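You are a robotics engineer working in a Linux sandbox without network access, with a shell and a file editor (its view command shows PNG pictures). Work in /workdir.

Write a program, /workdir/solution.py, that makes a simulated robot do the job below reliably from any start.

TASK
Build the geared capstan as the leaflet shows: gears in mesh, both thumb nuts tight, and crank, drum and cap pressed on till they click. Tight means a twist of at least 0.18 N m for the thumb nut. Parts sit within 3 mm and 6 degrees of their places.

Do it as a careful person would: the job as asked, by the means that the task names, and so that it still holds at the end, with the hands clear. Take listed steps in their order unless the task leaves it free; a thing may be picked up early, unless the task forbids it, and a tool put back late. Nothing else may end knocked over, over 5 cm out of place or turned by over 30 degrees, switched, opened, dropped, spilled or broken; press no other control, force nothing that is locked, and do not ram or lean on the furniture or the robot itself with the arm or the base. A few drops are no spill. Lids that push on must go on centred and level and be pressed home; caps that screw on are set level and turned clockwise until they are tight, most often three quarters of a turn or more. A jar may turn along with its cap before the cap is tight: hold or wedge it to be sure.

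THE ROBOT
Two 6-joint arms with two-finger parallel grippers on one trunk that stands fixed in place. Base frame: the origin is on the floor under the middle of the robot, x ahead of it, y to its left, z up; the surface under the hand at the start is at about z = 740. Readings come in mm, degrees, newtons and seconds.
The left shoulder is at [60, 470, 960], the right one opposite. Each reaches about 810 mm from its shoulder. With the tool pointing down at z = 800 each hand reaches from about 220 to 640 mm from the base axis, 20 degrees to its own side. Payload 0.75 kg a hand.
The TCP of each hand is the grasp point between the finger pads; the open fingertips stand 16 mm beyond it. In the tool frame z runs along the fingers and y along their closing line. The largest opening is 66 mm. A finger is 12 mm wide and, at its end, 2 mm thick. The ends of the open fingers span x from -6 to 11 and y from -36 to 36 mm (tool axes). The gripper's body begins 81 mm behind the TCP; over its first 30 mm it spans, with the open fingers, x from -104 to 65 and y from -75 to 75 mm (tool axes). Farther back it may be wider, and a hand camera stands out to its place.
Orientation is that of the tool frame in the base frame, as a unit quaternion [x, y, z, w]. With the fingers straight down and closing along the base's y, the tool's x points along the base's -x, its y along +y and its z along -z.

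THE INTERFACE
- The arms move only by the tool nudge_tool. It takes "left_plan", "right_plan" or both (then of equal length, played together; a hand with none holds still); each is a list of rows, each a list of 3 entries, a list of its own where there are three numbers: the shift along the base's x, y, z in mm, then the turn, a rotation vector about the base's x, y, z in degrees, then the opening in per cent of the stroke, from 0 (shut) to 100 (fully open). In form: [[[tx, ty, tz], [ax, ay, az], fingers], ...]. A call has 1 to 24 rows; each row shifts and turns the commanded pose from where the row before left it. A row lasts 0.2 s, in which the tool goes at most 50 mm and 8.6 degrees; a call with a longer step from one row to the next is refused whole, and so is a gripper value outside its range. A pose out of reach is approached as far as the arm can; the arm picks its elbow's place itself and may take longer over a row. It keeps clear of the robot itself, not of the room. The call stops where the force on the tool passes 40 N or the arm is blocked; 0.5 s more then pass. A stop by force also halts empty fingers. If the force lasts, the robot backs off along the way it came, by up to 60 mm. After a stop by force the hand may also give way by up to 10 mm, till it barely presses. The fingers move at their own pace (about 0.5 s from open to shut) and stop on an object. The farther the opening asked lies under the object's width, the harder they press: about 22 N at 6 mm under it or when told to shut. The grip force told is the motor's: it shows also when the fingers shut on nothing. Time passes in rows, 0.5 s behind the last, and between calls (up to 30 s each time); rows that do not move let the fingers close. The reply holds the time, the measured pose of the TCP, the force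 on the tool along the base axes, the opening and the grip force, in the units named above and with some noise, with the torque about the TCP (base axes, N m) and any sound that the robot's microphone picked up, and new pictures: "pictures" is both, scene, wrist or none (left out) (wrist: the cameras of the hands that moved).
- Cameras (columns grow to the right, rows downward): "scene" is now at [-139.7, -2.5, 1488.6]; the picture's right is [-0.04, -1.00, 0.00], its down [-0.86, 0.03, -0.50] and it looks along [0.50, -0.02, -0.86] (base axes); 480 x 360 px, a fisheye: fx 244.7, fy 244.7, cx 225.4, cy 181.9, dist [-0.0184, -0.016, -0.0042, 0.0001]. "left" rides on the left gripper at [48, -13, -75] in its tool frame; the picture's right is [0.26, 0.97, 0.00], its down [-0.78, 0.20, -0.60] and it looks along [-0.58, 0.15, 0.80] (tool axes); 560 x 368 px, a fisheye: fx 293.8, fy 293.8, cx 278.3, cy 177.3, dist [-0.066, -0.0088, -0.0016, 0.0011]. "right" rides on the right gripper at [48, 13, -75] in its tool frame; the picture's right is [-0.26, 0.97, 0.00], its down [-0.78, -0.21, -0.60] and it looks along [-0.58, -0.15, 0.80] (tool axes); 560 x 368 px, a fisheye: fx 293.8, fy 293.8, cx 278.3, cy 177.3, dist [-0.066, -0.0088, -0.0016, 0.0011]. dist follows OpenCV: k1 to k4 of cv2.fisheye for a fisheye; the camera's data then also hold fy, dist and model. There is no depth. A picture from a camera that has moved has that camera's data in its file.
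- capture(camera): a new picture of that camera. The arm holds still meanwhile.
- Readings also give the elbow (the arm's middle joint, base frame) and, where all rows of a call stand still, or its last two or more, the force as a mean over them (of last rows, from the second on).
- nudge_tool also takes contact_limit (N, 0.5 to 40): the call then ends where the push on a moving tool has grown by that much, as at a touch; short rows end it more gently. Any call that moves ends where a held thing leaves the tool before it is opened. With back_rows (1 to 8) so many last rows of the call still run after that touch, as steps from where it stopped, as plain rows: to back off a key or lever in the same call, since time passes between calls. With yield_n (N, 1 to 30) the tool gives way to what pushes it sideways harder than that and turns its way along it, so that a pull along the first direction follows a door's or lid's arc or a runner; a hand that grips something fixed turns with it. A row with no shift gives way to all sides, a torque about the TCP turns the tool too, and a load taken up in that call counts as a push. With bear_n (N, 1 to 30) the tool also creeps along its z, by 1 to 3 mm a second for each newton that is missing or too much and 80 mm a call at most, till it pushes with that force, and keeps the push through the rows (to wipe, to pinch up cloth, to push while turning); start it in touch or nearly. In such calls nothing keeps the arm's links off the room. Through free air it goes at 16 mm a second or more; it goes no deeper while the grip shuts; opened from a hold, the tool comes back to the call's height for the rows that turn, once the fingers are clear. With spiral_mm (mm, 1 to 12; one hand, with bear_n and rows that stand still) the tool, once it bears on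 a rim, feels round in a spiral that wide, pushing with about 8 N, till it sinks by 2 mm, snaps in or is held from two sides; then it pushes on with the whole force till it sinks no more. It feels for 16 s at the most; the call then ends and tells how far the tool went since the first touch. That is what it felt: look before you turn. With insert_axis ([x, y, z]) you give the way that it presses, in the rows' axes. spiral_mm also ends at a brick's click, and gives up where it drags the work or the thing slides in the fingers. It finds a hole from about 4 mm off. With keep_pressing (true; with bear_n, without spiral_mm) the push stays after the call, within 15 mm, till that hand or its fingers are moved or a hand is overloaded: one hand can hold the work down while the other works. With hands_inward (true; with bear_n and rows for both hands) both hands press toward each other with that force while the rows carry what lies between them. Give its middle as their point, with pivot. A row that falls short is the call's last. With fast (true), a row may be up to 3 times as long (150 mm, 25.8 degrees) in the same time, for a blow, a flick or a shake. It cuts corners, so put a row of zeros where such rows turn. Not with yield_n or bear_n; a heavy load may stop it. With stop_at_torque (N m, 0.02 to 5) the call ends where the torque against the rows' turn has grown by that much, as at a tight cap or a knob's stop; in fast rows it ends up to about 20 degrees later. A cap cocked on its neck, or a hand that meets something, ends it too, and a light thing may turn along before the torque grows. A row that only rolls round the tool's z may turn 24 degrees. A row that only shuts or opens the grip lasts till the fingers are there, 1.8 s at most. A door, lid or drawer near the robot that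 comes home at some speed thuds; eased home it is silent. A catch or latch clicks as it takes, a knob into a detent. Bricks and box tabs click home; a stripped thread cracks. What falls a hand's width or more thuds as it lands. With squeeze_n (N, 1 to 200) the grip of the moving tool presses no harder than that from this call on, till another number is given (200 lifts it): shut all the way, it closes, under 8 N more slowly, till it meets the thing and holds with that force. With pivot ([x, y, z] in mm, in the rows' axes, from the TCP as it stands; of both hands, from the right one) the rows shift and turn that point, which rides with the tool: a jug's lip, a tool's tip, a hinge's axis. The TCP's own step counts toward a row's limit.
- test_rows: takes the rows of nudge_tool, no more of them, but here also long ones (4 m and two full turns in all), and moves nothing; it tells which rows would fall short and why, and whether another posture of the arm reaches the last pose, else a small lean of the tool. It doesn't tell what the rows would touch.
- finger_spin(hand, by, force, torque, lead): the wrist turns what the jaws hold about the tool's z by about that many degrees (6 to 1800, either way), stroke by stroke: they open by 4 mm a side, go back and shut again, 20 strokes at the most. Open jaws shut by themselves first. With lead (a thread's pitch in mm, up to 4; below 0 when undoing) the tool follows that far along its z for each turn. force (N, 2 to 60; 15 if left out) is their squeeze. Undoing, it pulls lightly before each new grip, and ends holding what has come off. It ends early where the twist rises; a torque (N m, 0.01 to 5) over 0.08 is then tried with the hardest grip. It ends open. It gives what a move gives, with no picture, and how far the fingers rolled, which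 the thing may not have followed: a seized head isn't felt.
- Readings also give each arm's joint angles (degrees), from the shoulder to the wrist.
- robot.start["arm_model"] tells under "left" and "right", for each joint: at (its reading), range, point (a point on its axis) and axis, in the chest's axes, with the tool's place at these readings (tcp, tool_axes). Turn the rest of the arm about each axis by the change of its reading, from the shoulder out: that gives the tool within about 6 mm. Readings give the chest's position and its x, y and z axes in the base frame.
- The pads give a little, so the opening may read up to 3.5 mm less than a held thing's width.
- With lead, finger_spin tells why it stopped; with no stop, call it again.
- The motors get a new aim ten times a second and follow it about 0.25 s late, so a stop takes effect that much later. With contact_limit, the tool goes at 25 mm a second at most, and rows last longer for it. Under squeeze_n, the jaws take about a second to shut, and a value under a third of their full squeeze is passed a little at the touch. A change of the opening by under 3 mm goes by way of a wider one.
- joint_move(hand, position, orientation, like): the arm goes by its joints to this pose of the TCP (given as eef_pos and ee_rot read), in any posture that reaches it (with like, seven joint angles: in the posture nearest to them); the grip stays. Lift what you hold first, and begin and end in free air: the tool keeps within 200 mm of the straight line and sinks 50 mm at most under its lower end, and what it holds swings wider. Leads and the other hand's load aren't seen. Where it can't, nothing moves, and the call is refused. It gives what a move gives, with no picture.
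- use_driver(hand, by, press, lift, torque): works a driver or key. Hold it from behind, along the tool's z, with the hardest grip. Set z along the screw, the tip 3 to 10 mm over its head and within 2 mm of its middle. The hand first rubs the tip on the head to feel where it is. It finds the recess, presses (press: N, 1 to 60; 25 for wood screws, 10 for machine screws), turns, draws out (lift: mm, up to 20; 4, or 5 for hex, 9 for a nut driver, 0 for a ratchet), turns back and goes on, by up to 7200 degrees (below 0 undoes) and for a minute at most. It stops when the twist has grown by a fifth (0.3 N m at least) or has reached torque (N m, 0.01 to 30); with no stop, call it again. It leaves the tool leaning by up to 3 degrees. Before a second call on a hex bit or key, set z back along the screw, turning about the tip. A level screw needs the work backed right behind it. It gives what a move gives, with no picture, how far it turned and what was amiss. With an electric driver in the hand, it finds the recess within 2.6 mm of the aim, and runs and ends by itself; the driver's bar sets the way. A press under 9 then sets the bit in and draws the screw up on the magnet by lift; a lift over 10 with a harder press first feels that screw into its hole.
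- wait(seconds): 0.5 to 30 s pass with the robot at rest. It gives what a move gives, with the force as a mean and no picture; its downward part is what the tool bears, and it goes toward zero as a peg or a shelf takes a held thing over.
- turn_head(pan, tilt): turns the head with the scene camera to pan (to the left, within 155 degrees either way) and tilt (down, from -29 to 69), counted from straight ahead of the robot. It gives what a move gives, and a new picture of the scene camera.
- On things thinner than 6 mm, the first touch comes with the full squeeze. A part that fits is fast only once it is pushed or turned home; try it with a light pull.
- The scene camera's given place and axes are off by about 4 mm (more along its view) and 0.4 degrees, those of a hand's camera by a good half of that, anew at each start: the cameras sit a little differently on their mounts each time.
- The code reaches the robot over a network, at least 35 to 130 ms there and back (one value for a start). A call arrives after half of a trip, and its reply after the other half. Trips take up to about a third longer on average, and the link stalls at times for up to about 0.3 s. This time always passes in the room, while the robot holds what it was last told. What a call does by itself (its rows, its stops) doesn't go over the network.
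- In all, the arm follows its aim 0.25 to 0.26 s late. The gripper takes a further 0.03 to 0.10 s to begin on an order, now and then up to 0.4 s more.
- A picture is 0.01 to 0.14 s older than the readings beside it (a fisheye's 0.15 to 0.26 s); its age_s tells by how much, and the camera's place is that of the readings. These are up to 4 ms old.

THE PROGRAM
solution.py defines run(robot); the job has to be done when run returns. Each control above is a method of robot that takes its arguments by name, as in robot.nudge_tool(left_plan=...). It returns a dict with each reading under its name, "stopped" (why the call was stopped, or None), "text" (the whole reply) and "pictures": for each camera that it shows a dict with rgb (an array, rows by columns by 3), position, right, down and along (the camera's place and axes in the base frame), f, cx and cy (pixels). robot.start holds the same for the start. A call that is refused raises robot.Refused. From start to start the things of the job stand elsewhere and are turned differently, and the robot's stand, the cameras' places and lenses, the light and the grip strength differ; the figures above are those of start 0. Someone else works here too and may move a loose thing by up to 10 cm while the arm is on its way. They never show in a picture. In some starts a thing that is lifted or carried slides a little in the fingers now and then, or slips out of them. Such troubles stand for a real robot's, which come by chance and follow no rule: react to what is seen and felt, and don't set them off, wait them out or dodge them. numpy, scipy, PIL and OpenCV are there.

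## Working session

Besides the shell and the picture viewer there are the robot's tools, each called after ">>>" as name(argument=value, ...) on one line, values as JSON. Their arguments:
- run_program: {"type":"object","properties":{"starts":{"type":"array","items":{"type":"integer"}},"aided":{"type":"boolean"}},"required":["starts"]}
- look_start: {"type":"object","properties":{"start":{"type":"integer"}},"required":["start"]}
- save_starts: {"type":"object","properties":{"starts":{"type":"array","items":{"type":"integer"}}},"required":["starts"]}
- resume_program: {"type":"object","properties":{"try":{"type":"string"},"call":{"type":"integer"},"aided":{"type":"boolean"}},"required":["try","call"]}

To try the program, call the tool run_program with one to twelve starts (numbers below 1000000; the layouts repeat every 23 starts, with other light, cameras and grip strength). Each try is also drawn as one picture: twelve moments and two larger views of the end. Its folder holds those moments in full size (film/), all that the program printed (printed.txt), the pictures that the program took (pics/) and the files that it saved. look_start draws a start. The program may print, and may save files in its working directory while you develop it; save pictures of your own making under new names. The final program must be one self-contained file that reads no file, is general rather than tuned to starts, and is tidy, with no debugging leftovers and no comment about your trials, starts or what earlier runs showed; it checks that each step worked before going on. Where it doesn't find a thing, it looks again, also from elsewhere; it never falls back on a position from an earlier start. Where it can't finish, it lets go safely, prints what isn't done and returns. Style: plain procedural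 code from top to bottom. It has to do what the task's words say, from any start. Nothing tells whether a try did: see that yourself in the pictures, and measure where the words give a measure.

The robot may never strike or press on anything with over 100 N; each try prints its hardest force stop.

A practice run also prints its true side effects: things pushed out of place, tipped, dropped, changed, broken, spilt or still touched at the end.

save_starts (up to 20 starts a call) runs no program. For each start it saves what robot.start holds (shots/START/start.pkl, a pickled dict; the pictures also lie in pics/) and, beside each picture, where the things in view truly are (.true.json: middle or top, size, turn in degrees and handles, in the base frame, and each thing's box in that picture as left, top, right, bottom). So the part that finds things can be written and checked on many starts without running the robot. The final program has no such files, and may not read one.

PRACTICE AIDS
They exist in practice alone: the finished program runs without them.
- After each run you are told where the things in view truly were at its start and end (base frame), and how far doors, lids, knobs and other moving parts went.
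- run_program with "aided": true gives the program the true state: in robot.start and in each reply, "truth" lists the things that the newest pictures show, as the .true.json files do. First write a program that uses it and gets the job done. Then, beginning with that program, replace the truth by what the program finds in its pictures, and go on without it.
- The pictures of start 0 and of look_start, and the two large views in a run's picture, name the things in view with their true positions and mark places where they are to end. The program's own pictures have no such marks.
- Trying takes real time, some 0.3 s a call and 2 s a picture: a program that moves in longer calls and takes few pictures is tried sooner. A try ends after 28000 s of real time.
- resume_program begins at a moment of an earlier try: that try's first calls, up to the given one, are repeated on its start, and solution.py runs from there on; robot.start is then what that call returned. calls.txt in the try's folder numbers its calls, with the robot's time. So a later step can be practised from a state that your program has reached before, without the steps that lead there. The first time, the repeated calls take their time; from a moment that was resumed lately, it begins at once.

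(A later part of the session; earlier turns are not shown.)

```bash
cd /workdir && cat src/47_scene.py src/50_calibrate.py src/60_measure.py
```

```text
# ---------------------------------------------------------------- the table, from the head

CELL = 5
GRID = np.stack(np.meshgrid(np.arange(100, 950, CELL), np.arange(-700, 800, CELL), TABLE,
                            indexing="ij"), -1)[:, :, 0]
HEAD_DOUBT = (6, 6, 0.1), (0.01, 0.01, 3)  # in mm and degrees, for a thing seen from the head


def cells_of(spots):
    """Columns and rows on the grid."""
    return ((spots - GRID[0, 0]) / CELL)[..., 1::-1]


def find_oblong(filled, name):
    """The pose at which a flat thing best covers filled cells (1) amid bare ones (-1)."""
    half_x, half_y = SHAPES[name][0].columns[0][2:4]
    offsets = np.moveaxis(np.indices((61, 61)) - 30, 0, -1) * CELL
    best = -np.inf, None
    for yaw in np.arange(-90, 90, 3) * DEG:
        beyond = np.max(np.abs(offsets @ turn(yaw * UP)[:2, :2]) - [half_x, half_y], -1)
        inside, around = beyond < 0, (beyond > 6) & (beyond < 22)
        scores = cv2.filter2D(filled.astype(np.float32), -1,
                              inside / inside.sum() - around / around.sum()) / 2
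        if scores.max() > best[0]:
            best = scores.max(), on_table(*GRID.reshape(-1, 3)[scores.argmax(), :2], yaw)
    return best


def head_view(job, pan, tilt):
    picture = call(job, "turn_head", pan=pan, tilt=tilt)["pictures"]["scene"]
    axes = np.transpose([picture[axis] for axis in ("right", "down", "along")])
    return new_view(picture, pose(picture["position"], Rotation.from_matrix(axes).as_matrix()))


def best_stretch(gains):
    """The slice of a list that has the greatest sum."""
    sums = np.r_[0, np.cumsum(gains)]
    end = np.argmax(sums - np.minimum.accumulate(sums))
    return slice(np.argmin(sums[:end + 1]), end)


def table_cells(view):
    """The cells of the table top: the rectangle that is mostly wood."""
    tint = tints(cv2.remap(view.image, project(view, GRID).astype(np.float32), None,
                           cv2.INTER_LINEAR))
    ahead = (np.abs(GRID[..., 0] - 450) < 150) & (np.abs(GRID[..., 1]) < 400)
    off = cv2.GaussianBlur(tint, (0, 0), 1) - np.median(tint[ahead], axis=0)
    wood = (length(off[..., 1:]) < 0.09) & (off[..., 0] > -0.5)
    table = np.zeros(wood.shape, bool)
    table[best_stretch(wood[:, ahead.any(axis=0)].mean(axis=1) - 0.15),
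          best_stretch(wood[ahead.any(axis=1)].mean(axis=0) - 0.25)] = True
    return grown(table, 2)


def table_pixels(job, view):
    rows, columns = np.indices(view.blind.shape)
    return pick(job.table, cells_of(at_height(view, np.stack([columns, rows], -1), TABLE)))


def spot_plate(job):
    """Finds the table and the bedplate on it with the head's camera, and returns its view."""
    for pan, tilt in ((8, 55), (20, 62), (-5, 48)):
        view = head_view(job, pan, tilt)
        job.table = table_cells(view)
        view.colours = colours_of(view, ~view.blind & table_pixels(job, view))
        seen = pick(view.colours, project(view, GRID + 8 * UP))
        filled = np.isin(seen, (DARK, PALE, BLUE)) * 1.0 - (seen == WOOD)
        score, frame = find_oblong(filled, "bedplate")
        job.note("scene", score, frame[:2, 3], yaw_of(frame) / DEG)
        if score > 0.65:
            fit = fit_thing(view, Record(name="bedplate", frame=frame), spread(*HEAD_DOUBT), (3, 2),
                            contrast=PLATE_CONTRAST)
            put_plate(job, fit.frame)
            return view
    raise Trouble("the bedplate is not to be seen")


def read_scene(job):
    """Finds the bedplate, the leaflet that stands behind it and what else is on the table."""
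    view = job.overview = spot_plate(job)
    leaflet = job.leaflet
    leaflet.frame = job.plate.frame @ pose((280, 0, 0))
    leaflet.frame = search(view, leaflet, edge_layers(view, 1.5), 150, 6,
                           np.arange(-12, 13, 3) * DEG)[1]
    leaflet.frame = fit_thing(view, leaflet, spread(*HEAD_DOUBT), (4, 2.5)).frame
    map_clutter(job, [view], job.table)


# ---------------------------------------------------------------- calibration

PLATE_CONTRAST = np.array([1, 0, -0.4])
# Views of the plate: the hand's yaw, lean ahead and lean aside, and the camera's height.
PLATE_VIEWS = [(0, 0, 0, 270), (45, 10, 12, 230), (0, 25, 0, 190), (-45, 10, -12, 230),
               (-70, 0, 0, 200), (-20, 0, 0, 190), (30, 0, 0, 190)]


def look(job, arm):
    reply = play(job, arm, [row(arm)], pictures="wrist")
    return hand_view(arm, reply["pictures"][arm.name])


def spread(shift, rotation):
    return np.diag(np.r_[np.broadcast_to(shift, 3), np.broadcast_to(rotation, 3) * DEG] ** 2)


def camera_doubt(view, frame, shift, rotation):
    """The covariance that doubt about the camera's pose gives to a frame in its picture."""
    lever = np.eye(6)
    lever[:3, 3:] = np.cross(np.eye(3), frame[:3, 3] - view.frame[:3, 3]).T
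    return lever @ spread(shift, rotation) @ lever.T


def fit_thing(view, thing, covariance, windows, cover=None, expected=None, contrast=None):
    return fit_edges(view, thing.frame,
                     lambda frame: outline(view, Record(name=thing.name, frame=frame), cover),
                     thing.frame if expected is None else expected,
                     covariance, windows, view.blind, contrast)


def calibrate_mount(view):
    """Finds where the camera sits on its hand, from the open fingers in its picture."""
    arm, edges = view.arm, finger_outline(view.gap)
    tool = true_tool(arm, view.joints)
    fit = fit_edges(view, tool, lambda _: edges, tool, spread(3, 0.3), (14, 8, 4, 2), view.rim,
                    np.full(3, 0.6))
    if fit.found > 0.8:
        arm.mounts.append(step_between(arm.mount_as_built, inverse(fit.frame) @ view.frame))
        arm.mount = nudged(arm.mount_as_built, np.median(arm.mounts, axis=0))
        view.frame = tool @ arm.mount
        mask_fingers(view)


def fit_plate_from_afar(view, plate):
    """Fits the plate to a picture whose camera may be far from where it is thought to be."""
    doubt = camera_doubt(view, plate.frame, 12, 4)
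    layers, fits = edge_layers(view, 3), []
    for rise in (0, 18, -18):
        guess = Record(name=plate.name, frame=raised(plate.frame, rise))
        guess.frame = search(view, guess, layers, 64, 4, np.arange(-12, 13, 3) * DEG)[1]
        guess.frame = fit_thing(view, guess, doubt, (30, 20, 12, 6, 3), expected=plate.frame,
                                contrast=PLATE_CONTRAST).frame
        fits.append(fit_thing(view, guess, doubt, (2, 1.5), expected=plate.frame))
        if fits[-1].found > 0.8:
            break
    return max(fits, key=lambda fit: fit.found)


def solve_errors(job, sightings, first_guess):
    """Sets the arms' errors and the plate's place so that all sightings agree."""
    def misses(unknowns):
        job.plate.frame = on_table(*unknowns[:3])
        rows = [(unknowns[:3] - first_guess) / [6, 6, 1.5 * DEG]]
        for arm, error in zip(job.arms, unknowns[3:].reshape(2, -1)):
            arm.error = error
            rows.append((error - ERROR_MEAN) / ERROR_SPREAD)
        for view, seen, weights in sightings:
            plate = true_tool(view.arm, view.joints) @ view.arm.mount @ seen
            miss = weights @ step_between(job.plate.frame, plate)
            rows.append(miss / (1 + miss @ miss / 20) ** 0.4)
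        return np.concatenate(rows)

    start = np.r_[job.plate.frame[:2, 3], yaw_of(job.plate.frame),
                  np.ravel([arm.error for arm in job.arms])]
    misses(least_squares(misses, start, x_scale=np.r_[6, 6, DEG, ERROR_SPREAD, ERROR_SPREAD],
                         ftol=1e-4).x)


def viewpoint(arm, target, yaw, ahead, aside, height):
    """A tool pose that shows the target just below the fingertips, leaning as far as need be."""
    bearing = np.arctan2(*(target - arm.shoulder)[1::-1])
    for lean in np.arange(ahead, 60 * DEG, 4 * DEG):
        axes = turn(bearing * UP) @ turn(aside * X_AXIS - lean * Y_AXIS) @ tool_axes(yaw)
        sight = axes @ [-0.33, 0.08 * arm.side, 0.94]
        tool = pose(target + sight * height / sight[2] - axes @ arm.mount[:3, 3], axes)
        if sight[2] < -0.4 and reaches(arm, tool, 35 * DEG):
            return tool
    return None


def calibrate(job):
    """Works out each arm's errors from pictures of the plate taken in different postures."""
    sightings, first_guess = [], np.r_[job.plate.frame[:2, 3], yaw_of(job.plate.frame)]
    for arm in job.arms:
        count = 0
        for yaw, ahead, aside, height in PLATE_VIEWS + PLATE_VIEWS[::-1]:
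            goal = viewpoint(arm, job.plate.frame[:3, 3], arm.side * yaw * DEG, ahead * DEG,
                             arm.side * aside * DEG, height + 30 * (count == 0))
            if goal is None or count == len(PLATE_VIEWS):
                continue
            travel(job, arm, goal)
            view = look(job, arm)
            calibrate_mount(view)
            arm.sample = view
            fit = fit_plate_from_afar(view, job.plate)
            job.note("cal", arm.name, yaw, ahead, aside, "found", fit.found, fit.extent, "miss", step_between(job.plate.frame, fit.frame) / np.r_[1, 1, 1, DEG, DEG, DEG])
            if fit.found > 0.6 and fit.extent > 250:
                doubt = (np.linalg.inv(fit.evidence + np.linalg.inv(spread(30, 10))) * 2
                         + camera_doubt(view, fit.frame, 0.4, 0.12))
                sightings.append((view, inverse(view.frame) @ fit.frame,
                                  np.linalg.cholesky(np.linalg.inv(doubt)).T))
                solve_errors(job, sightings, first_guess)
                count += 1
        if count < 3:
            raise Trouble(f"the {arm.name} hand's camera does not find the bedplate")
        park(job, arm)
    for view, _, _ in sightings:
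        view.frame = true_tool(view.arm, view.joints) @ view.arm.mount
    return [view for view, _, _ in sightings]


# ---------------------------------------------------------------- measuring things

# For things that are not round: the range of turns to search through, and the step, in degrees.
TURNS = {"pinion": (30, 3), "blue gear": (30, 2.5), "yellow gear": (30, 2.5),
         "output gear": (15, 2.5), "crank": (360, 12), "bridge bar": (13.5, 1.5),
         "nut on edge": (180, 10)}
COLOURS = {"short spacer": [PALE], "long spacer": [PALE], "pinion": [ORANGE], "blue gear": [BLUE],
           "yellow gear": [YELLOW], "output gear": [GREEN], "pillar": [DARK], "bridge bar": [PALE],
           "crank": [DARK, RED], "drum": [RED], "cap": [PALE, DARK], "thumb nut": [YELLOW, PALE],
           "upturned nut": [YELLOW, PALE], "nut on edge": [YELLOW, PALE]}
# The ways a thumb nut can rest, with weights for the edges found: those of its collar are faint.
NUT_RESTS = {"thumb nut": 1.0, "upturned nut": 1.38, "nut on edge": 1.0}


def placed(job):
    return [thing for thing in job.things if thing.frame is not None]


def fixtures(job):
    """The leaflet, the plate and what is built on it."""
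    return [job.leaflet, job.plate] + [part for part in job.parts if part.seat is not None]


def sort_colours(job, view):
    hidden = view.blind | grown(height_map(view, fixtures(job)) > 0, 3)
    view.colours = colours_of(view, ~hidden & table_pixels(job, view))
    view.unsure = grown(hidden, 10)
    return view


def inspect(job, arm):
    return sort_colours(job, look(job, arm))


def turns_of(thing):
    period, step = TURNS.get(thing.name, (1, 1))
    return np.arange(-(period // step // 2), period / step / 2) * step * DEG


def cover_for(job, view, thing):
    """The height map of the other things that may hide some of this one."""
    others = [other for other in placed(job) if other.frame is not thing.frame
              and length(other.frame[:2, 3] - thing.frame[:2, 3]) < 200]
    return height_map(view, others)


def inside_and_around(view, thing):
    inside = height_map(view, [thing]) > 0
    return inside, grown(inside, 7) & ~grown(inside, 2)


def likeness(view, thing):
    """From 0 to 1, how well the thing's colours fill its outline, with bare wood around it."""
    inside, around = (view.colours[mask] for mask in inside_and_around(view, thing))
    share = np.isin(inside, COLOURS[thing.name]).sum() / (np.sum(inside != HIDDEN) + 10)
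    bare = 1 - np.sum(around > WOOD) / (np.sum(around != HIDDEN) + 10)
    if thing.name == "cap":  # its flanks mirror the wood
        share = np.interp(share, (0, 0.33, 0.55, 1), (0, 0.9, 0.9, 0.3))
    return share * bare ** 3


def search_by_colour(view, thing, reach):
    """The thing's pose, shifted so that its outline best encloses a patch of its colours."""
    shifts, scores = level_shifts(reach, 1.5), 0
    middle = carry(thing.frame, skin(thing)).mean(axis=0)
    moves = project(view, middle + shifts) - project(view, middle)
    own = np.isin(view.colours, COLOURS[thing.name]) * 1.0 - (view.colours == WOOD)
    for sign, mask in zip((1, -1), inside_and_around(view, thing)):
        pixels = np.argwhere(mask)[::mask.sum() // 400 + 1, ::-1]
        scores += sign * pick(own, pixels + moves[:, None]).sum(axis=1) / (len(pixels) + 1)
    return nudged(thing.frame, np.r_[shifts[scores.argmax()], 0, 0, 0])


def locate(job, view, thing, reach):
    """Measures a thing that stands upright within reach of where it is thought to be."""
    cover, turns, layers = cover_for(job, view, thing), turns_of(thing), edge_layers(view, 1)

    def starts():
        if reach > 4:
            yield search_by_colour(view, thing, reach)
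            yield search(view, thing, edge_layers(view, 2), reach, 2, turns[::2], cover)[1]
        yield search(view, thing, layers, reach, 1, turns[::2], cover)[1]

    def fit_from(frame):
        guess = Record(name=thing.name, frame=frame)
        guess.frame = search(view, guess, layers, 3, 1, turns, cover)[1]
        fit = fit_thing(view, guess, spread((4, 4, 0.8), (0.3, 0.3, 4)), (3, 2, 1.5), cover)
        fit.likeness = likeness(view, Record(name=thing.name, frame=fit.frame))
        fit.score = fit.found * fit.likeness
        return fit

    fits = []
    for frame in starts():
        fits.append(fit_from(frame))
        if fits[-1].score > 0.6:
            break
    best = max(fits, key=lambda fit: fit.score)
    ray = best.frame[:3, 3] - view.frame[:3, 3]
    if ray[2] > -120:  # from close by, it matters if the hand is a little higher or lower than read
        for frame in [nudged(best.frame, np.r_[ray * rise / ray[2], 0, 0, 0]) for rise in (-2, 2)]:
            fit = fit_from(frame)
            if fit.found > best.found + 0.17:
                best = fit
    return best


def measure_part(job, arm, part, reach):
    """Measures a part; from an upright hand, it is also seen in which way a loose nut rests."""
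    view = inspect(job, arm)
    fit = locate(job, view, part, reach)
    if part.name in NUT_RESTS and part.seat is None and tilt_of(true_tool(arm)) > 170 * DEG:
        others = [(name, locate(job, view, Record(name=name, frame=part.frame), reach))
                  for name in NUT_RESTS if name != part.name]
        job.note("rests", part.name, fit.found, fit.score, [(name, round(float(other.found), 2), round(float(other.score), 2)) for name, other in others])
        name, other = max(others, key=lambda pair: NUT_RESTS[pair[0]] * pair[1].found)
        if (NUT_RESTS[name] * other.found > 1.1 * NUT_RESTS[part.name] * fit.found
                and other.score > 0.25):
            part.name, part.frame = name, upright_on_table(other.frame)
            raise Trouble("the thumb nut rests in another way than was thought")
    return fit


def measure_held(view):
    """Measures how the part sits between the fingers, which centre it along their closing line."""
    arm = view.arm
    part, tool = arm.held, true_tool(arm)
    pads, axes = carry(tool, [1, 0, 10]), np.kron(np.eye(2), tool[:3, :3])
    lever = np.eye(6)
    lever[:3, 3:] = np.cross(np.eye(3), part.frame[:3, 3] - pads).T
    doubt = lever @ axes @ spread((1.5, 0.3, 1.5), (0.7, 3, 4)) @ axes.T @ lever.T
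    best = fit_thing(view, part, doubt, (8, 5, 3, 2, 1.5))
    for reach, enough in ((7, 0.55), (13, 0.35)):  # it may have slid or swung
        if best.found >= enough:
            break
        layers = edge_layers(view, 1)
        for drop, swing in product((0, 5), np.array([0, -10, 10]) * DEG):
            swung = nudged(pose(pads), np.r_[-drop * UP, swing * tool[:3, 1]]) @ pose(-pads)
            guess = Record(name=part.name, frame=swung @ part.frame)
            guess.frame = search(view, guess, layers, reach, 1)[1]
            fit = fit_thing(view, guess, (reach / 3.5) ** 2 * doubt, (3, 2, 1.5),
                            expected=part.frame)
            if fit.found > best.found + 0.1:
                best = fit
    return best


def put_plate(job, frame):
    job.plate.frame = frame
    for part in job.parts:
        if part.seat is not None:
            part.frame = frame @ part.seat


def on_plate(job, frame):
    return inverse(job.plate.frame) @ frame


def found_on_pins(job, view, frame):
    """The length of the edges found on the pins and their parts, with the plate in this pose."""
    things = [Record(name="pins", frame=frame)] + [
        Record(name=part.name, frame=frame @ part.seat)
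        for part in job.parts if part.seat is not None]
    fits = [fit_thing(view, thing, spread(0.1, (0.1, 0.1, 0.1 if thing is things[0] else 3)),
                      (1.5,), height_map(view, [other for other in things if other is not thing]))
            for thing in things]
    return sum(fit.found * fit.extent for fit in fits)


def fit_plate(job, view, slack):
    """Fits the plate, which may have slid by about so many mm, around what is built on it.

    Its shadow can pass for its end, so a fit that moves it far has to suit its pins as well.
    """
    plate = job.plate
    cover = cover_for(job, view, plate)
    doubt = camera_doubt(view, plate.frame, 1, 0.25) + spread((slack, slack, 0), (0, 0, slack / 3))
    windows = (30, 20, 10, 5) if slack > 5 else (10, 5)
    rough = fit_thing(view, plate, doubt, windows, cover, contrast=PLATE_CONTRAST).frame
    fit, near = (fit_thing(view, Record(name=plate.name, frame=start), doubt, (2.5, 1.5), cover,
                           plate.frame) for start in (rough, plate.frame))
    if length(step_between(near.frame, fit.frame)[:2]) > 2 and near.found > fit.found - 0.2:
        job.note("two plates", [(f.found, found_on_pins(job, view, f.frame)) for f in (fit, near)])
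        fit = max(fit, near, key=lambda option: found_on_pins(job, view, option.frame))
    job.note("plate", fit.found, fit.least_found, fit.extent, step_between(job.plate.frame, fit.frame) / np.r_[1, 1, 1, DEG, DEG, DEG])
    return fit


def measure_plate(job, view):
    """Measures the plate from close by, where the arm's last errors then cancel out."""
    fit = fit_plate(job, view, 1.5)
    if fit.found < 0.6:
        raise Trouble("the bedplate is not where it was")
    put_plate(job, fit.frame)


def measure_on_pin(job, view, part, step):
    """Fits a part to its pin's line, at its seat or higher up; None if it is not there."""
    cover, layers = cover_for(job, view, part), edge_layers(view, 1)
    for heights in ([step.seat], np.arange(step.seat, step.tip, 2.5)):
        guesses = [Record(name=part.name, frame=job.plate.frame @ pose((0, step.y, height)))
                   for height in heights]
        frame = max((search(view, guess, layers, 1, 1, turns_of(part), cover) for guess in guesses),
                    key=lambda result: result[0])[1]
        expected = on_plate(job, frame)
        expected[:2, 3] = 0, step.y
        fit = fit_thing(view, Record(name=part.name, frame=frame),
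                        spread((0.6, 0.6, 3), (0.7, 0.7, 4)), (3, 2, 1.5), cover,
                        job.plate.frame @ expected)
        job.note("on pin", part.name, fit.found, fit.extent, on_plate(job, fit.frame)[:3, 3] - [0, step.y, step.seat])
        if fit.found > 0.45 and fit.extent > 80:
            return on_plate(job, fit.frame)
    return None
```

```bash
cd /workdir && cat src/65_survey.py src/70_handling.py
```

```text
# ---------------------------------------------------------------- finding the parts

CLUTTER_LEVELS = 4, 12, 20, 30, 42, 56, 75, 100, 140, 200, 270


def shows(view, spots):
    """Which spots the view has in plain sight, from near and from above."""
    rays = spots - view.frame[:3, 3]
    return (length(rays) < np.minimum(440, -1.75 * rays[..., 2])) & ~pick(view.unsure,
                                                                         project(view, spots))


def plan_views(job, spots, views):
    """Few poses from which, with the views at hand, each spot is seen from two places."""
    options, columns = [], obstacles(job)
    targets = spots[np.all(np.round(cells_of(spots)) % 12 == 0, axis=1)]
    for arm in job.arms:
        blank = Record(**{**vars(arm.sample), "unsure": grown(arm.sample.blind, 18)})
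        points = hand_points(arm, FULL_OPENING)
        for target, yaw in product(targets, np.array([-60, -15, 30]) * arm.side * DEG):
            tool = viewpoint(arm, target, yaw, 0, 0, 250)
            if tool is not None and clearance(carry(tool, points), columns) > 25:
                options.append((arm, tool, shows(seen_from(blank, tool @ arm.mount), spots)))
    wanted, plan = 2 - sum(shows(view, spots) for view in views) + np.zeros(len(spots)), []
    while options:
        gains = [np.maximum(wanted, 0) @ seen * (1 if arm is job.builder else 0.75)
                 for arm, _, seen in options]
        if max(gains) < 8:
            break
        arm, tool, seen = options[np.argmax(gains)]
        plan.append((arm, tool))
        wanted -= seen
        options = [option for option in options if length(option[1][:3, 3] - tool[:3, 3]) > 60]
    return plan


def look_around(job, region, views):
    """Adds to the views until they cover a region of the table."""
    spots = GRID[::4, ::4][region[::4, ::4]]
    behind = carry(inverse(job.leaflet.frame), spots)
    spots = spots[(behind[:, 0] < -110) | (np.abs(behind[:, 1]) > 230)]
    spots = spots[np.any(np.abs(carry(inverse(job.plate.frame), spots))[:, :2] > [55, 133], axis=1)]
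    plan = plan_views(job, spots, views)
    job.note("views", len(spots), [(arm.name, tool[:3, 3].round()) for arm, tool in plan])
    for arm in job.arms[::-1]:
        tools = [tool for user, tool in plan if user is arm]
        while tools:
            make_way(job, arm)
            arm.opening = FULL_OPENING
            here = true_tool(arm)[:3, 3]
            travel(job, arm, tools.pop(np.argmin([length(tool[:3, 3] - here) for tool in tools])))
            views.append(inspect(job, arm))


def weight_of(view, spots):
    return 1 / length(spots - view.frame[:3, 3]) ** 4


def map_clutter(job, views, region):
    """Notes as clutter what no known thing explains and the views do not see through."""
    unexplained = [np.where(grown(height_map(view, placed(job)) > 0, 5), HIDDEN, view.colours)
                   for view in views]
    standing = region & grown(job.table, -5)
    for level, top in zip(CLUTTER_LEVELS, CLUTTER_LEVELS[1:]):
        spots, votes = GRID[standing] + level * UP, 0
        for view, colours in zip(views, unexplained):
            seen = pick(colours, project(view, spots))
            votes += weight_of(view, spots) * np.select([seen == HIDDEN, seen == WOOD], [0, -2], 1)
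        if level == CLUTTER_LEVELS[0]:
            job.clutter[region] = 0
            standing[standing] = votes > 0
        else:
            broad = grown(grown(standing, -7), 10)[standing]
            standing[standing] = (votes > 0) | (votes == 0) & (broad | (level < 42))
        job.clutter[standing] = top


def seeds(views, name):
    """The places on the table at which the views show patches of a part's size and colour."""
    points = skin(Record(name=name))
    height = 0.4 * points[:, 2].max()
    area = 2 * points[:, 0].max() * min(np.ptp(points, axis=0)[1:].max(), 40)
    found = []
    for view in views:
        for rows, columns in patches(grown(view.colours == COLOURS[name][0], 1), 30):
            spot = at_height(view, [columns.mean(), rows.mean()], TABLE + height)
            size = len(rows) * (length(spot - view.frame[:3, 3]) / view.focal) ** 2 / area
            if 0.25 < size < 4 and shows(view, spot):
                found.append((weight_of(view, spot), spot))
    places = []
    for _, spot in sorted(found, key=lambda seed: -seed[0]):
        if all(length(spot - place) > 12 for place in places):
            places.append(spot)
    return [on_table(*place[:2]) for place in places]


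def bar_seed(views):
    votes, weights = 0, 1e-14
    for view in views:
        seen = pick(view.colours, project(view, GRID + 6 * UP))
        weight = weight_of(view, GRID) * (seen != HIDDEN)
        votes, weights = votes + weight * np.where(seen == PALE, 1, -1), weights + weight
    return find_oblong(votes / weights, "bridge bar")[1]


def judge(job, views, name, frame):
    """Fits a part to the nearest views of a place; its score is how well they bear it out."""
    guess = Record(name=name, frame=frame, score=0)
    views = sorted((view for view in views if shows(view, frame[:3, 3])),
                   key=lambda view: -weight_of(view, frame[:3, 3]))
    fits = [locate(job, view, guess, 12) for view in views[:4]]
    if fits:
        places = np.array([fit.frame[:3, 3] for fit in fits])
        sides = np.array([view.arm.side for view in views[:4]])
        apart = length(places - places[:, None]) / np.where(sides == sides[:, None], 4.5, 11)
        support = [fit.score for fit in fits] / (1 + apart ** 4)
        guess.frame = fits[support.sum(axis=1).argmax()].frame
        guess.score = support.sum(axis=1).max() / (len(fits) + 0.3)
    return guess


def study_fixtures(job, views):
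    """Places the leaflet better, and finds the plate's crank end by its yellow dot."""
    steps, dots = [np.zeros(6)], 0
    for view in views:
        guess = Record(name="leaflet", frame=search(view, job.leaflet, edge_layers(view, 3), 48, 4,
                                                    np.arange(-4, 5, 2) * DEG)[1])
        fit = fit_thing(view, guess, spread((5, 5, 0.5), (0.1, 0.1, 2)), (6, 3))
        if fit.found > 0.5 and fit.extent > 200:
            steps.append(step_between(job.leaflet.frame, fit.frame))
        ends = carry(job.plate.frame, [[-35, 80.5, PLATE_TOP], [35, -80.5, PLATE_TOP]])
        pixels = project(view, ends)
        if not pick(view.blind, pixels).any():
            dots += np.sign(np.diff(tints(pick(view.image, pixels))[:, 2])[0])
    job.leaflet.frame = nudged(job.leaflet.frame, np.median(steps, axis=0))
    job.crank_end = 1 if dots >= 0 else -1
    job.note("dots", dots)


def identify(job, views, region):
    """Gives a place to each loose part that has none or was thought to be in the region."""
    def within(frame):
        return pick(region, cells_of(frame[:3, 3]))

    wanted = [part for part in job.parts
              if part.seat is None and (part.frame is None or within(part.frame))]
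    for part in wanted:
        if part.frame is not None:
            part.last_place, part.frame = part.frame[:3, 3], None
    guesses = [judge(job, views, name, frame) for name in sorted({part.name for part in wanted})
               for frame in ([bar_seed(views)] if name == "bridge bar" else seeds(views, name))]
    for guess in sorted(guesses, key=lambda guess: -guess.score):
        missing = [part for part in wanted if part.name == guess.name and part.frame is None]
        if missing and guess.score > 0.25 and all(
                length(other.frame[:2, 3] - guess.frame[:2, 3]) > 14 for other in placed(job)):
            missing[0].frame = guess.frame
            job.note("is", guess.name, guess.score, guess.frame[:2, 3])


def survey(job, middle, radius, views):
    """Looks over the table around a place, and finds the parts and the clutter there."""
    region = job.table & (length(GRID - middle) < radius)
    look_around(job, region, views)
    identify(job, views, region)
    map_clutter(job, views + [job.overview], region)


def find(job, part):
    """Looks for a part near the place where it was, and then farther and farther off."""
    place, views = job.plate.frame[:3, 3] if part.last_place is None else part.last_place, []
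    names = [part.kind] + ["nut on edge"] * (part.kind == "thumb nut")
    for radius, name in product((160, 320, 1000), names):
        part.name = name
        survey(job, place, radius, views)
        if part.frame is not None:
            return
    raise Trouble(f"the {part.kind} is not to be found")


# ---------------------------------------------------------------- picking up and setting down

# Each part's width at the grip, and the heights of the grip's middle and of the fingertips.
GRIPS = {"short spacer": (15, 7, 2.5), "long spacer": (15, 13, 5), "pillar": (16, 22, 12),
         "pinion": (15.6, 32, 20), "blue gear": (26.6, 16, 11), "yellow gear": (26.6, 16, 11),
         "output gear": (15.6, 16, 11), "bridge bar": (30, 5.5, 2), "thumb nut": (26, 8, 2.5),
         "crank": (40, 7, 2), "drum": (33.7, 34, 20), "cap": (22, 4, 1.5),
         "upturned nut": (26, 5, 2), "nut on edge": (26, 12.9, 6), "stud": (5.7, 45, 36)}
PAD_X = 2.5  # the middle of the finger pads in the tool frame
HOVER = 42.0
MOST_LEAN = 56 * DEG
TIPPING_LEAN = 41 * DEG


def opening_for(part):
    return min(GRIPS[part.name][0] + 20, FULL_OPENING)


def grasp_pose(part, yaw, lean):
    _, middle, tips = GRIPS[part.name]
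    axes = tool_axes(yaw, lean)
    tool = pose(part.frame[:3, 3] + middle * UP - axes @ [PAD_X, 0, 16 - middle + tips], axes)
    lowest = carry(tool, FINGER[0][:4])[:, 2].min()
    return raised(tool, max(part.frame[2, 3] + tips - lowest, 0))


def grasp_yaws(part):
    """The pads lie along the bar, on two teeth each of a small gear, and on a nut's rim."""
    if part.name == "nut on edge":
        return [yaw_of(part.frame)]
    if part.name == "bridge bar":
        return yaw_of(part.frame) + np.array([90, 270]) * DEG
    if part.name in ("blue gear", "yellow gear"):
        return yaw_of(part.frame) + np.arange(15, 360, 30) * DEG
    return np.arange(0, 360, 10) * DEG


def above(arm, tool, height=HOVER):
    return drawn_in(arm, tool, tool[2, 3] + height, 0)


def room_for(arm, tool, points, columns):
    """The hand's clearance at a pose and on its way down to it."""
    if not reaches(arm, tool) or carry(tool, BODY_POINTS)[:, 2].min() < TABLE + 5:
        return -np.inf
    return min(clearance(carry(stop, points), columns)
               for stop in (tool, above(arm, tool, 20), above(arm, tool)))


def strain(arm, tool):
    """A cost for postures that are twisted, or so stretched that friction reads as a blow."""
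    joints = readings_for(arm, tool) / DEG
    return (0.05 * abs(joints[5] + 40 * arm.side) + 0.1 * abs(joints[3])
            + np.interp(joints[2], (18, 38, 43, 48), (100, 45, 8, 0)) + 2 * max(0, joints[1] - 77))


def plan_grasp(job, arm, part, most_lean, near=None):
    """The best grasp in reach: upright if it can be, clear of others, the wrist little rolled.

    An upturned nut is gripped with the hand leaning ahead, so that it can be tipped far.
    """
    columns, points = obstacles(job, part), hand_points(arm, opening_for(part), holding=False)
    leans = np.arange(0, most_lean + 1e-6, 4 * DEG)
    penalties = 2 * np.abs(leans - TIPPING_LEAN) if part.name == "upturned nut" else leans
    best = np.inf, None
    for (penalty, lean), yaw in product(sorted(zip(penalties / DEG, leans)), grasp_yaws(part)):
        if penalty > best[0]:
            break
        tool = grasp_pose(part, yaw, lean)
        room = room_for(arm, tool, points, columns)
        if room > 2:
            cost = penalty + 3 * max(14 - room, 0) + strain(arm, tool)
            if near is not None:
                cost += length(step_between(near, tool)[3:]) / DEG
            if cost < best[0]:
                best = cost, tool
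    return best


def grasp_for(job, arm, part, most_lean=0.0, near=None):
    tool = plan_grasp(job, arm, part, most_lean, near)[1]
    if tool is None:
        raise Trouble(f"the {arm.name} hand has no way to grip the {part.name}")
    return tool


def close_on(job, arm, part, tool):
    """Goes down to a grasp, measures the part between the fingers and grips it."""
    move(job, arm, above(arm, tool, 20))
    for _ in range(2):
        move(job, arm, tool, 10)
        settle(job, arm, tool, within=(1.2, 0.8, 1.2))
        fit = measure_part(job, arm, part, 4)
        shift = fit.frame[:3, 3] - part.frame[:3, 3]
        job.note("at grasp", part.name, fit.found, fit.score, shift, step_between(tool, true_tool(arm)) / np.r_[1, 1, 1, DEG, DEG, DEG])
        tool, part.frame = pose(tool[:3, 3] + shift, tool[:3, :3]), fit.frame
        if length(step_between(tool, true_tool(arm))[:3]) < 3:
            break
    set_opening(job, arm, 0)
    job.note("width", arm.width)
    if abs(arm.width + 1.5 - GRIPS[part.name][0]) > 4:
        raise Trouble(f"the fingers did not close on the {part.name}")
    arm.held, arm.grip = part, inverse(true_tool(arm)) @ part.frame
    arm.grip[1, 3] -= carry(arm.grip, GRIPS[part.name][1] * UP)[1]


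def pick_up(job, arm, part, most_lean=0.0):
    """Measures the part from above, grips it and lifts it."""
    make_way(job, arm)
    arm.opening, tool = opening_for(part), grasp_for(job, arm, part, most_lean)
    for _ in range(3):
        travel(job, arm, above(arm, tool))
        fit = measure_part(job, arm, part, 16)
        job.note("hover", part.name, fit.found, fit.score, step_between(part.frame, fit.frame)[:3])
        if fit.score < 0.2 and fit.likeness < 0.6:
            raise lost(part, "is not where it was")
        part.frame = upright_on_table(fit.frame)
        before, tool = tool, grasp_for(job, arm, part, most_lean, tool)
        if length(step_between(before, tool)[:3]) < 6:
            break
    close_on(job, arm, part, tool)
    move(job, arm, above(arm, true_tool(arm), 30), 10)


def let_go(job, arm):
    """Takes the pressure off what the hand grips, opens and rises."""
    arm.held = None
    move(job, arm, true_tool(arm), touching=True)
    set_opening(job, arm, arm.width + 13)
    move(job, arm, above(arm, true_tool(arm)), 12)


def holding_at(arm, position, heading):
    """The tool pose, looking along heading, that holds its part upright with its foot here."""
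    tool = inverse(arm.grip)
    tool = pose(position, turn((heading - heading_of(tool)) * UP)) @ tool
    return tool


def heading_of(tool):
    return np.arctan2(-tool[0, 1], tool[1, 1])


def plan_set_down(job, arm, keep_free):
    """Where to put the held part so that the building arm gets at it as well as may be."""
    part, columns = arm.held, np.vstack([obstacles(job), *keep_free])
    points, radius = hand_points(arm, GRIPS[part.name][0] + 12), length(skin(part)[:, :2]).max()
    spots = GRID[::2, ::2][grown(job.table, -8)[::2, ::2]]
    spots = spots[length((spots - arm.shoulder)[:, :2]) < 730]
    room = np.array([clearance(spot[None], columns, 80) for spot in spots]) - radius
    costs = (0.5 * np.maximum(length((spots - job.builder.shoulder)[:, :2]) - 545, 0)
             + np.maximum(40 - room, 0) + 0.03 * length(spots - part.frame[:3, 3]))
    best = np.inf, None
    for index in sorted(np.flatnonzero(room > 14), key=lambda index: costs[index]):
        if costs[index] > best[0] - 15:
            break
        options = []
        for heading in np.arange(0, 360, 15) * DEG:
            tool = holding_at(arm, spots[index], heading)
            space = room_for(arm, tool, points, columns)
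            if space > 5:
                options.append((costs[index] + 3 * max(14 - space, 0) + strain(arm, tool), tool))
        options.sort(key=lambda option: option[0])
        for cost, tool in options[:1 if len(grasp_yaws(part)) > 2 else None]:
            if cost < best[0]:
                there = Record(name=part.name, frame=tool @ arm.grip)
                cost += min(plan_grasp(job, job.builder, there, 0)[0], 60)
                if cost < best[0]:
                    best = cost, tool
    if best[1] is None:
        raise Trouble(f"there is no free place for the {part.name}")
    return best[1]


def set_down(job, arm, keep_free=(), checked=True):
    """Stands the held part on the table, away from these columns too."""
    tool = plan_set_down(job, arm, keep_free)
    spot, heading = (tool @ arm.grip)[:3, 3], heading_of(tool)
    travel(job, arm, above(arm, tool, 25))
    if checked:
        check_grip(job, arm)
    tool = holding_at(arm, spot, heading)
    move(job, arm, raised(tool, 2), 8)
    for press in (1.5, 2.5, 3.5, 5):
        bear(job, arm, raised(tool, -1), press)
        if arm.held.frame[2, 3] < TABLE + 0.8:
            break
    part = arm.held
    job.note("set down", part.name, part.frame[:3, 3], tilt_of(part.frame) / DEG, press)
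    let_go(job, arm)
    part.frame = upright_on_table(part.frame)


def tip_over(job, arm, keep_free):
    """Sets a fallen nut down on its rim with the hand leaning back, which turns it onwards.

    From its head it comes onto its edge, with the collar ahead, and from there it falls upright.
    """
    nut, axes = arm.held, tool_axes(0, -TIPPING_LEAN).T
    middle = carry(arm.grip, GRIPS[nut.name][1] * UP)
    before, nut.name = nut.name, "nut on edge"
    arm.grip = pose(middle - GRIPS[nut.name][1] * axes @ UP, axes)
    set_down(job, arm, keep_free, checked=False)
    if before == "nut on edge":
        nut.name, nut.frame = nut.kind, nut.frame @ pose((8, 0, 0))


def check_grip(job, arm):
    """Looks how the held part sits in the fingers now, and returns the view."""
    view = look(job, arm)
    fit = measure_held(view)
    grip = inverse(true_tool(arm)) @ fit.frame
    job.note("held", arm.held.name, fit.found, step_between(arm.grip, grip) / np.r_[1, 1, 1, DEG, DEG, DEG])
    arm.grip, arm.held.frame = grip, fit.frame
    return view


def bring(job, part):
    """Moves a part, by either arm, until it is upright and the builder can grip it from above."""
    favour = 12
    for _ in range(5):
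        if part.name == part.kind and plan_grasp(job, job.builder, part, 0)[0] < 45:
            return
        before = distance_from(job.builder.shoulder, part)
        if not move_part(job, part, favour=favour):
            make_room(job, part)
        elif distance_from(job.builder.shoulder, part) > before - 30:
            favour = 200
    if part.name != part.kind:
        raise Trouble(f"the {part.kind} is not upright")


def distance_from(place, part):
    return np.inf if part.frame is None else length(part.frame[:3, 3] - place)


def move_part(job, part, keep_free=(), favour=12):
    """Moves a part by the arm that grips it best, the builder being favoured; False if none can."""
    costs = [plan_grasp(job, arm, part, MOST_LEAN)[0] - favour * (arm is job.builder)
             for arm in job.arms]
    if min(costs) == np.inf:
        return False
    arm = job.arms[np.argmin(costs)]
    pick_up(job, arm, part, MOST_LEAN)
    if part.name == part.kind:
        set_down(job, arm, keep_free)
    else:
        tip_over(job, arm, keep_free)
    return True


def make_room(job, part):
    """Moves the nearest loose neighbour that can be gripped well away from a part."""
    place = part.frame[:3, 3]
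    others = [other for other in job.parts
              if other is not part and other.seat is None and distance_from(place, other) < 150]
    for other in sorted(others, key=lambda other: distance_from(place, other)):
        if move_part(job, other, [(*place[:2], 1, 0, 0, 0, 70, TABLE + 1)]):
            return
    raise Trouble(f"neither hand has a way to grip the {part.name}")


def make_way(job, arm):
    for other in job.arms:
        if other is not arm:
            park(job, other)
```

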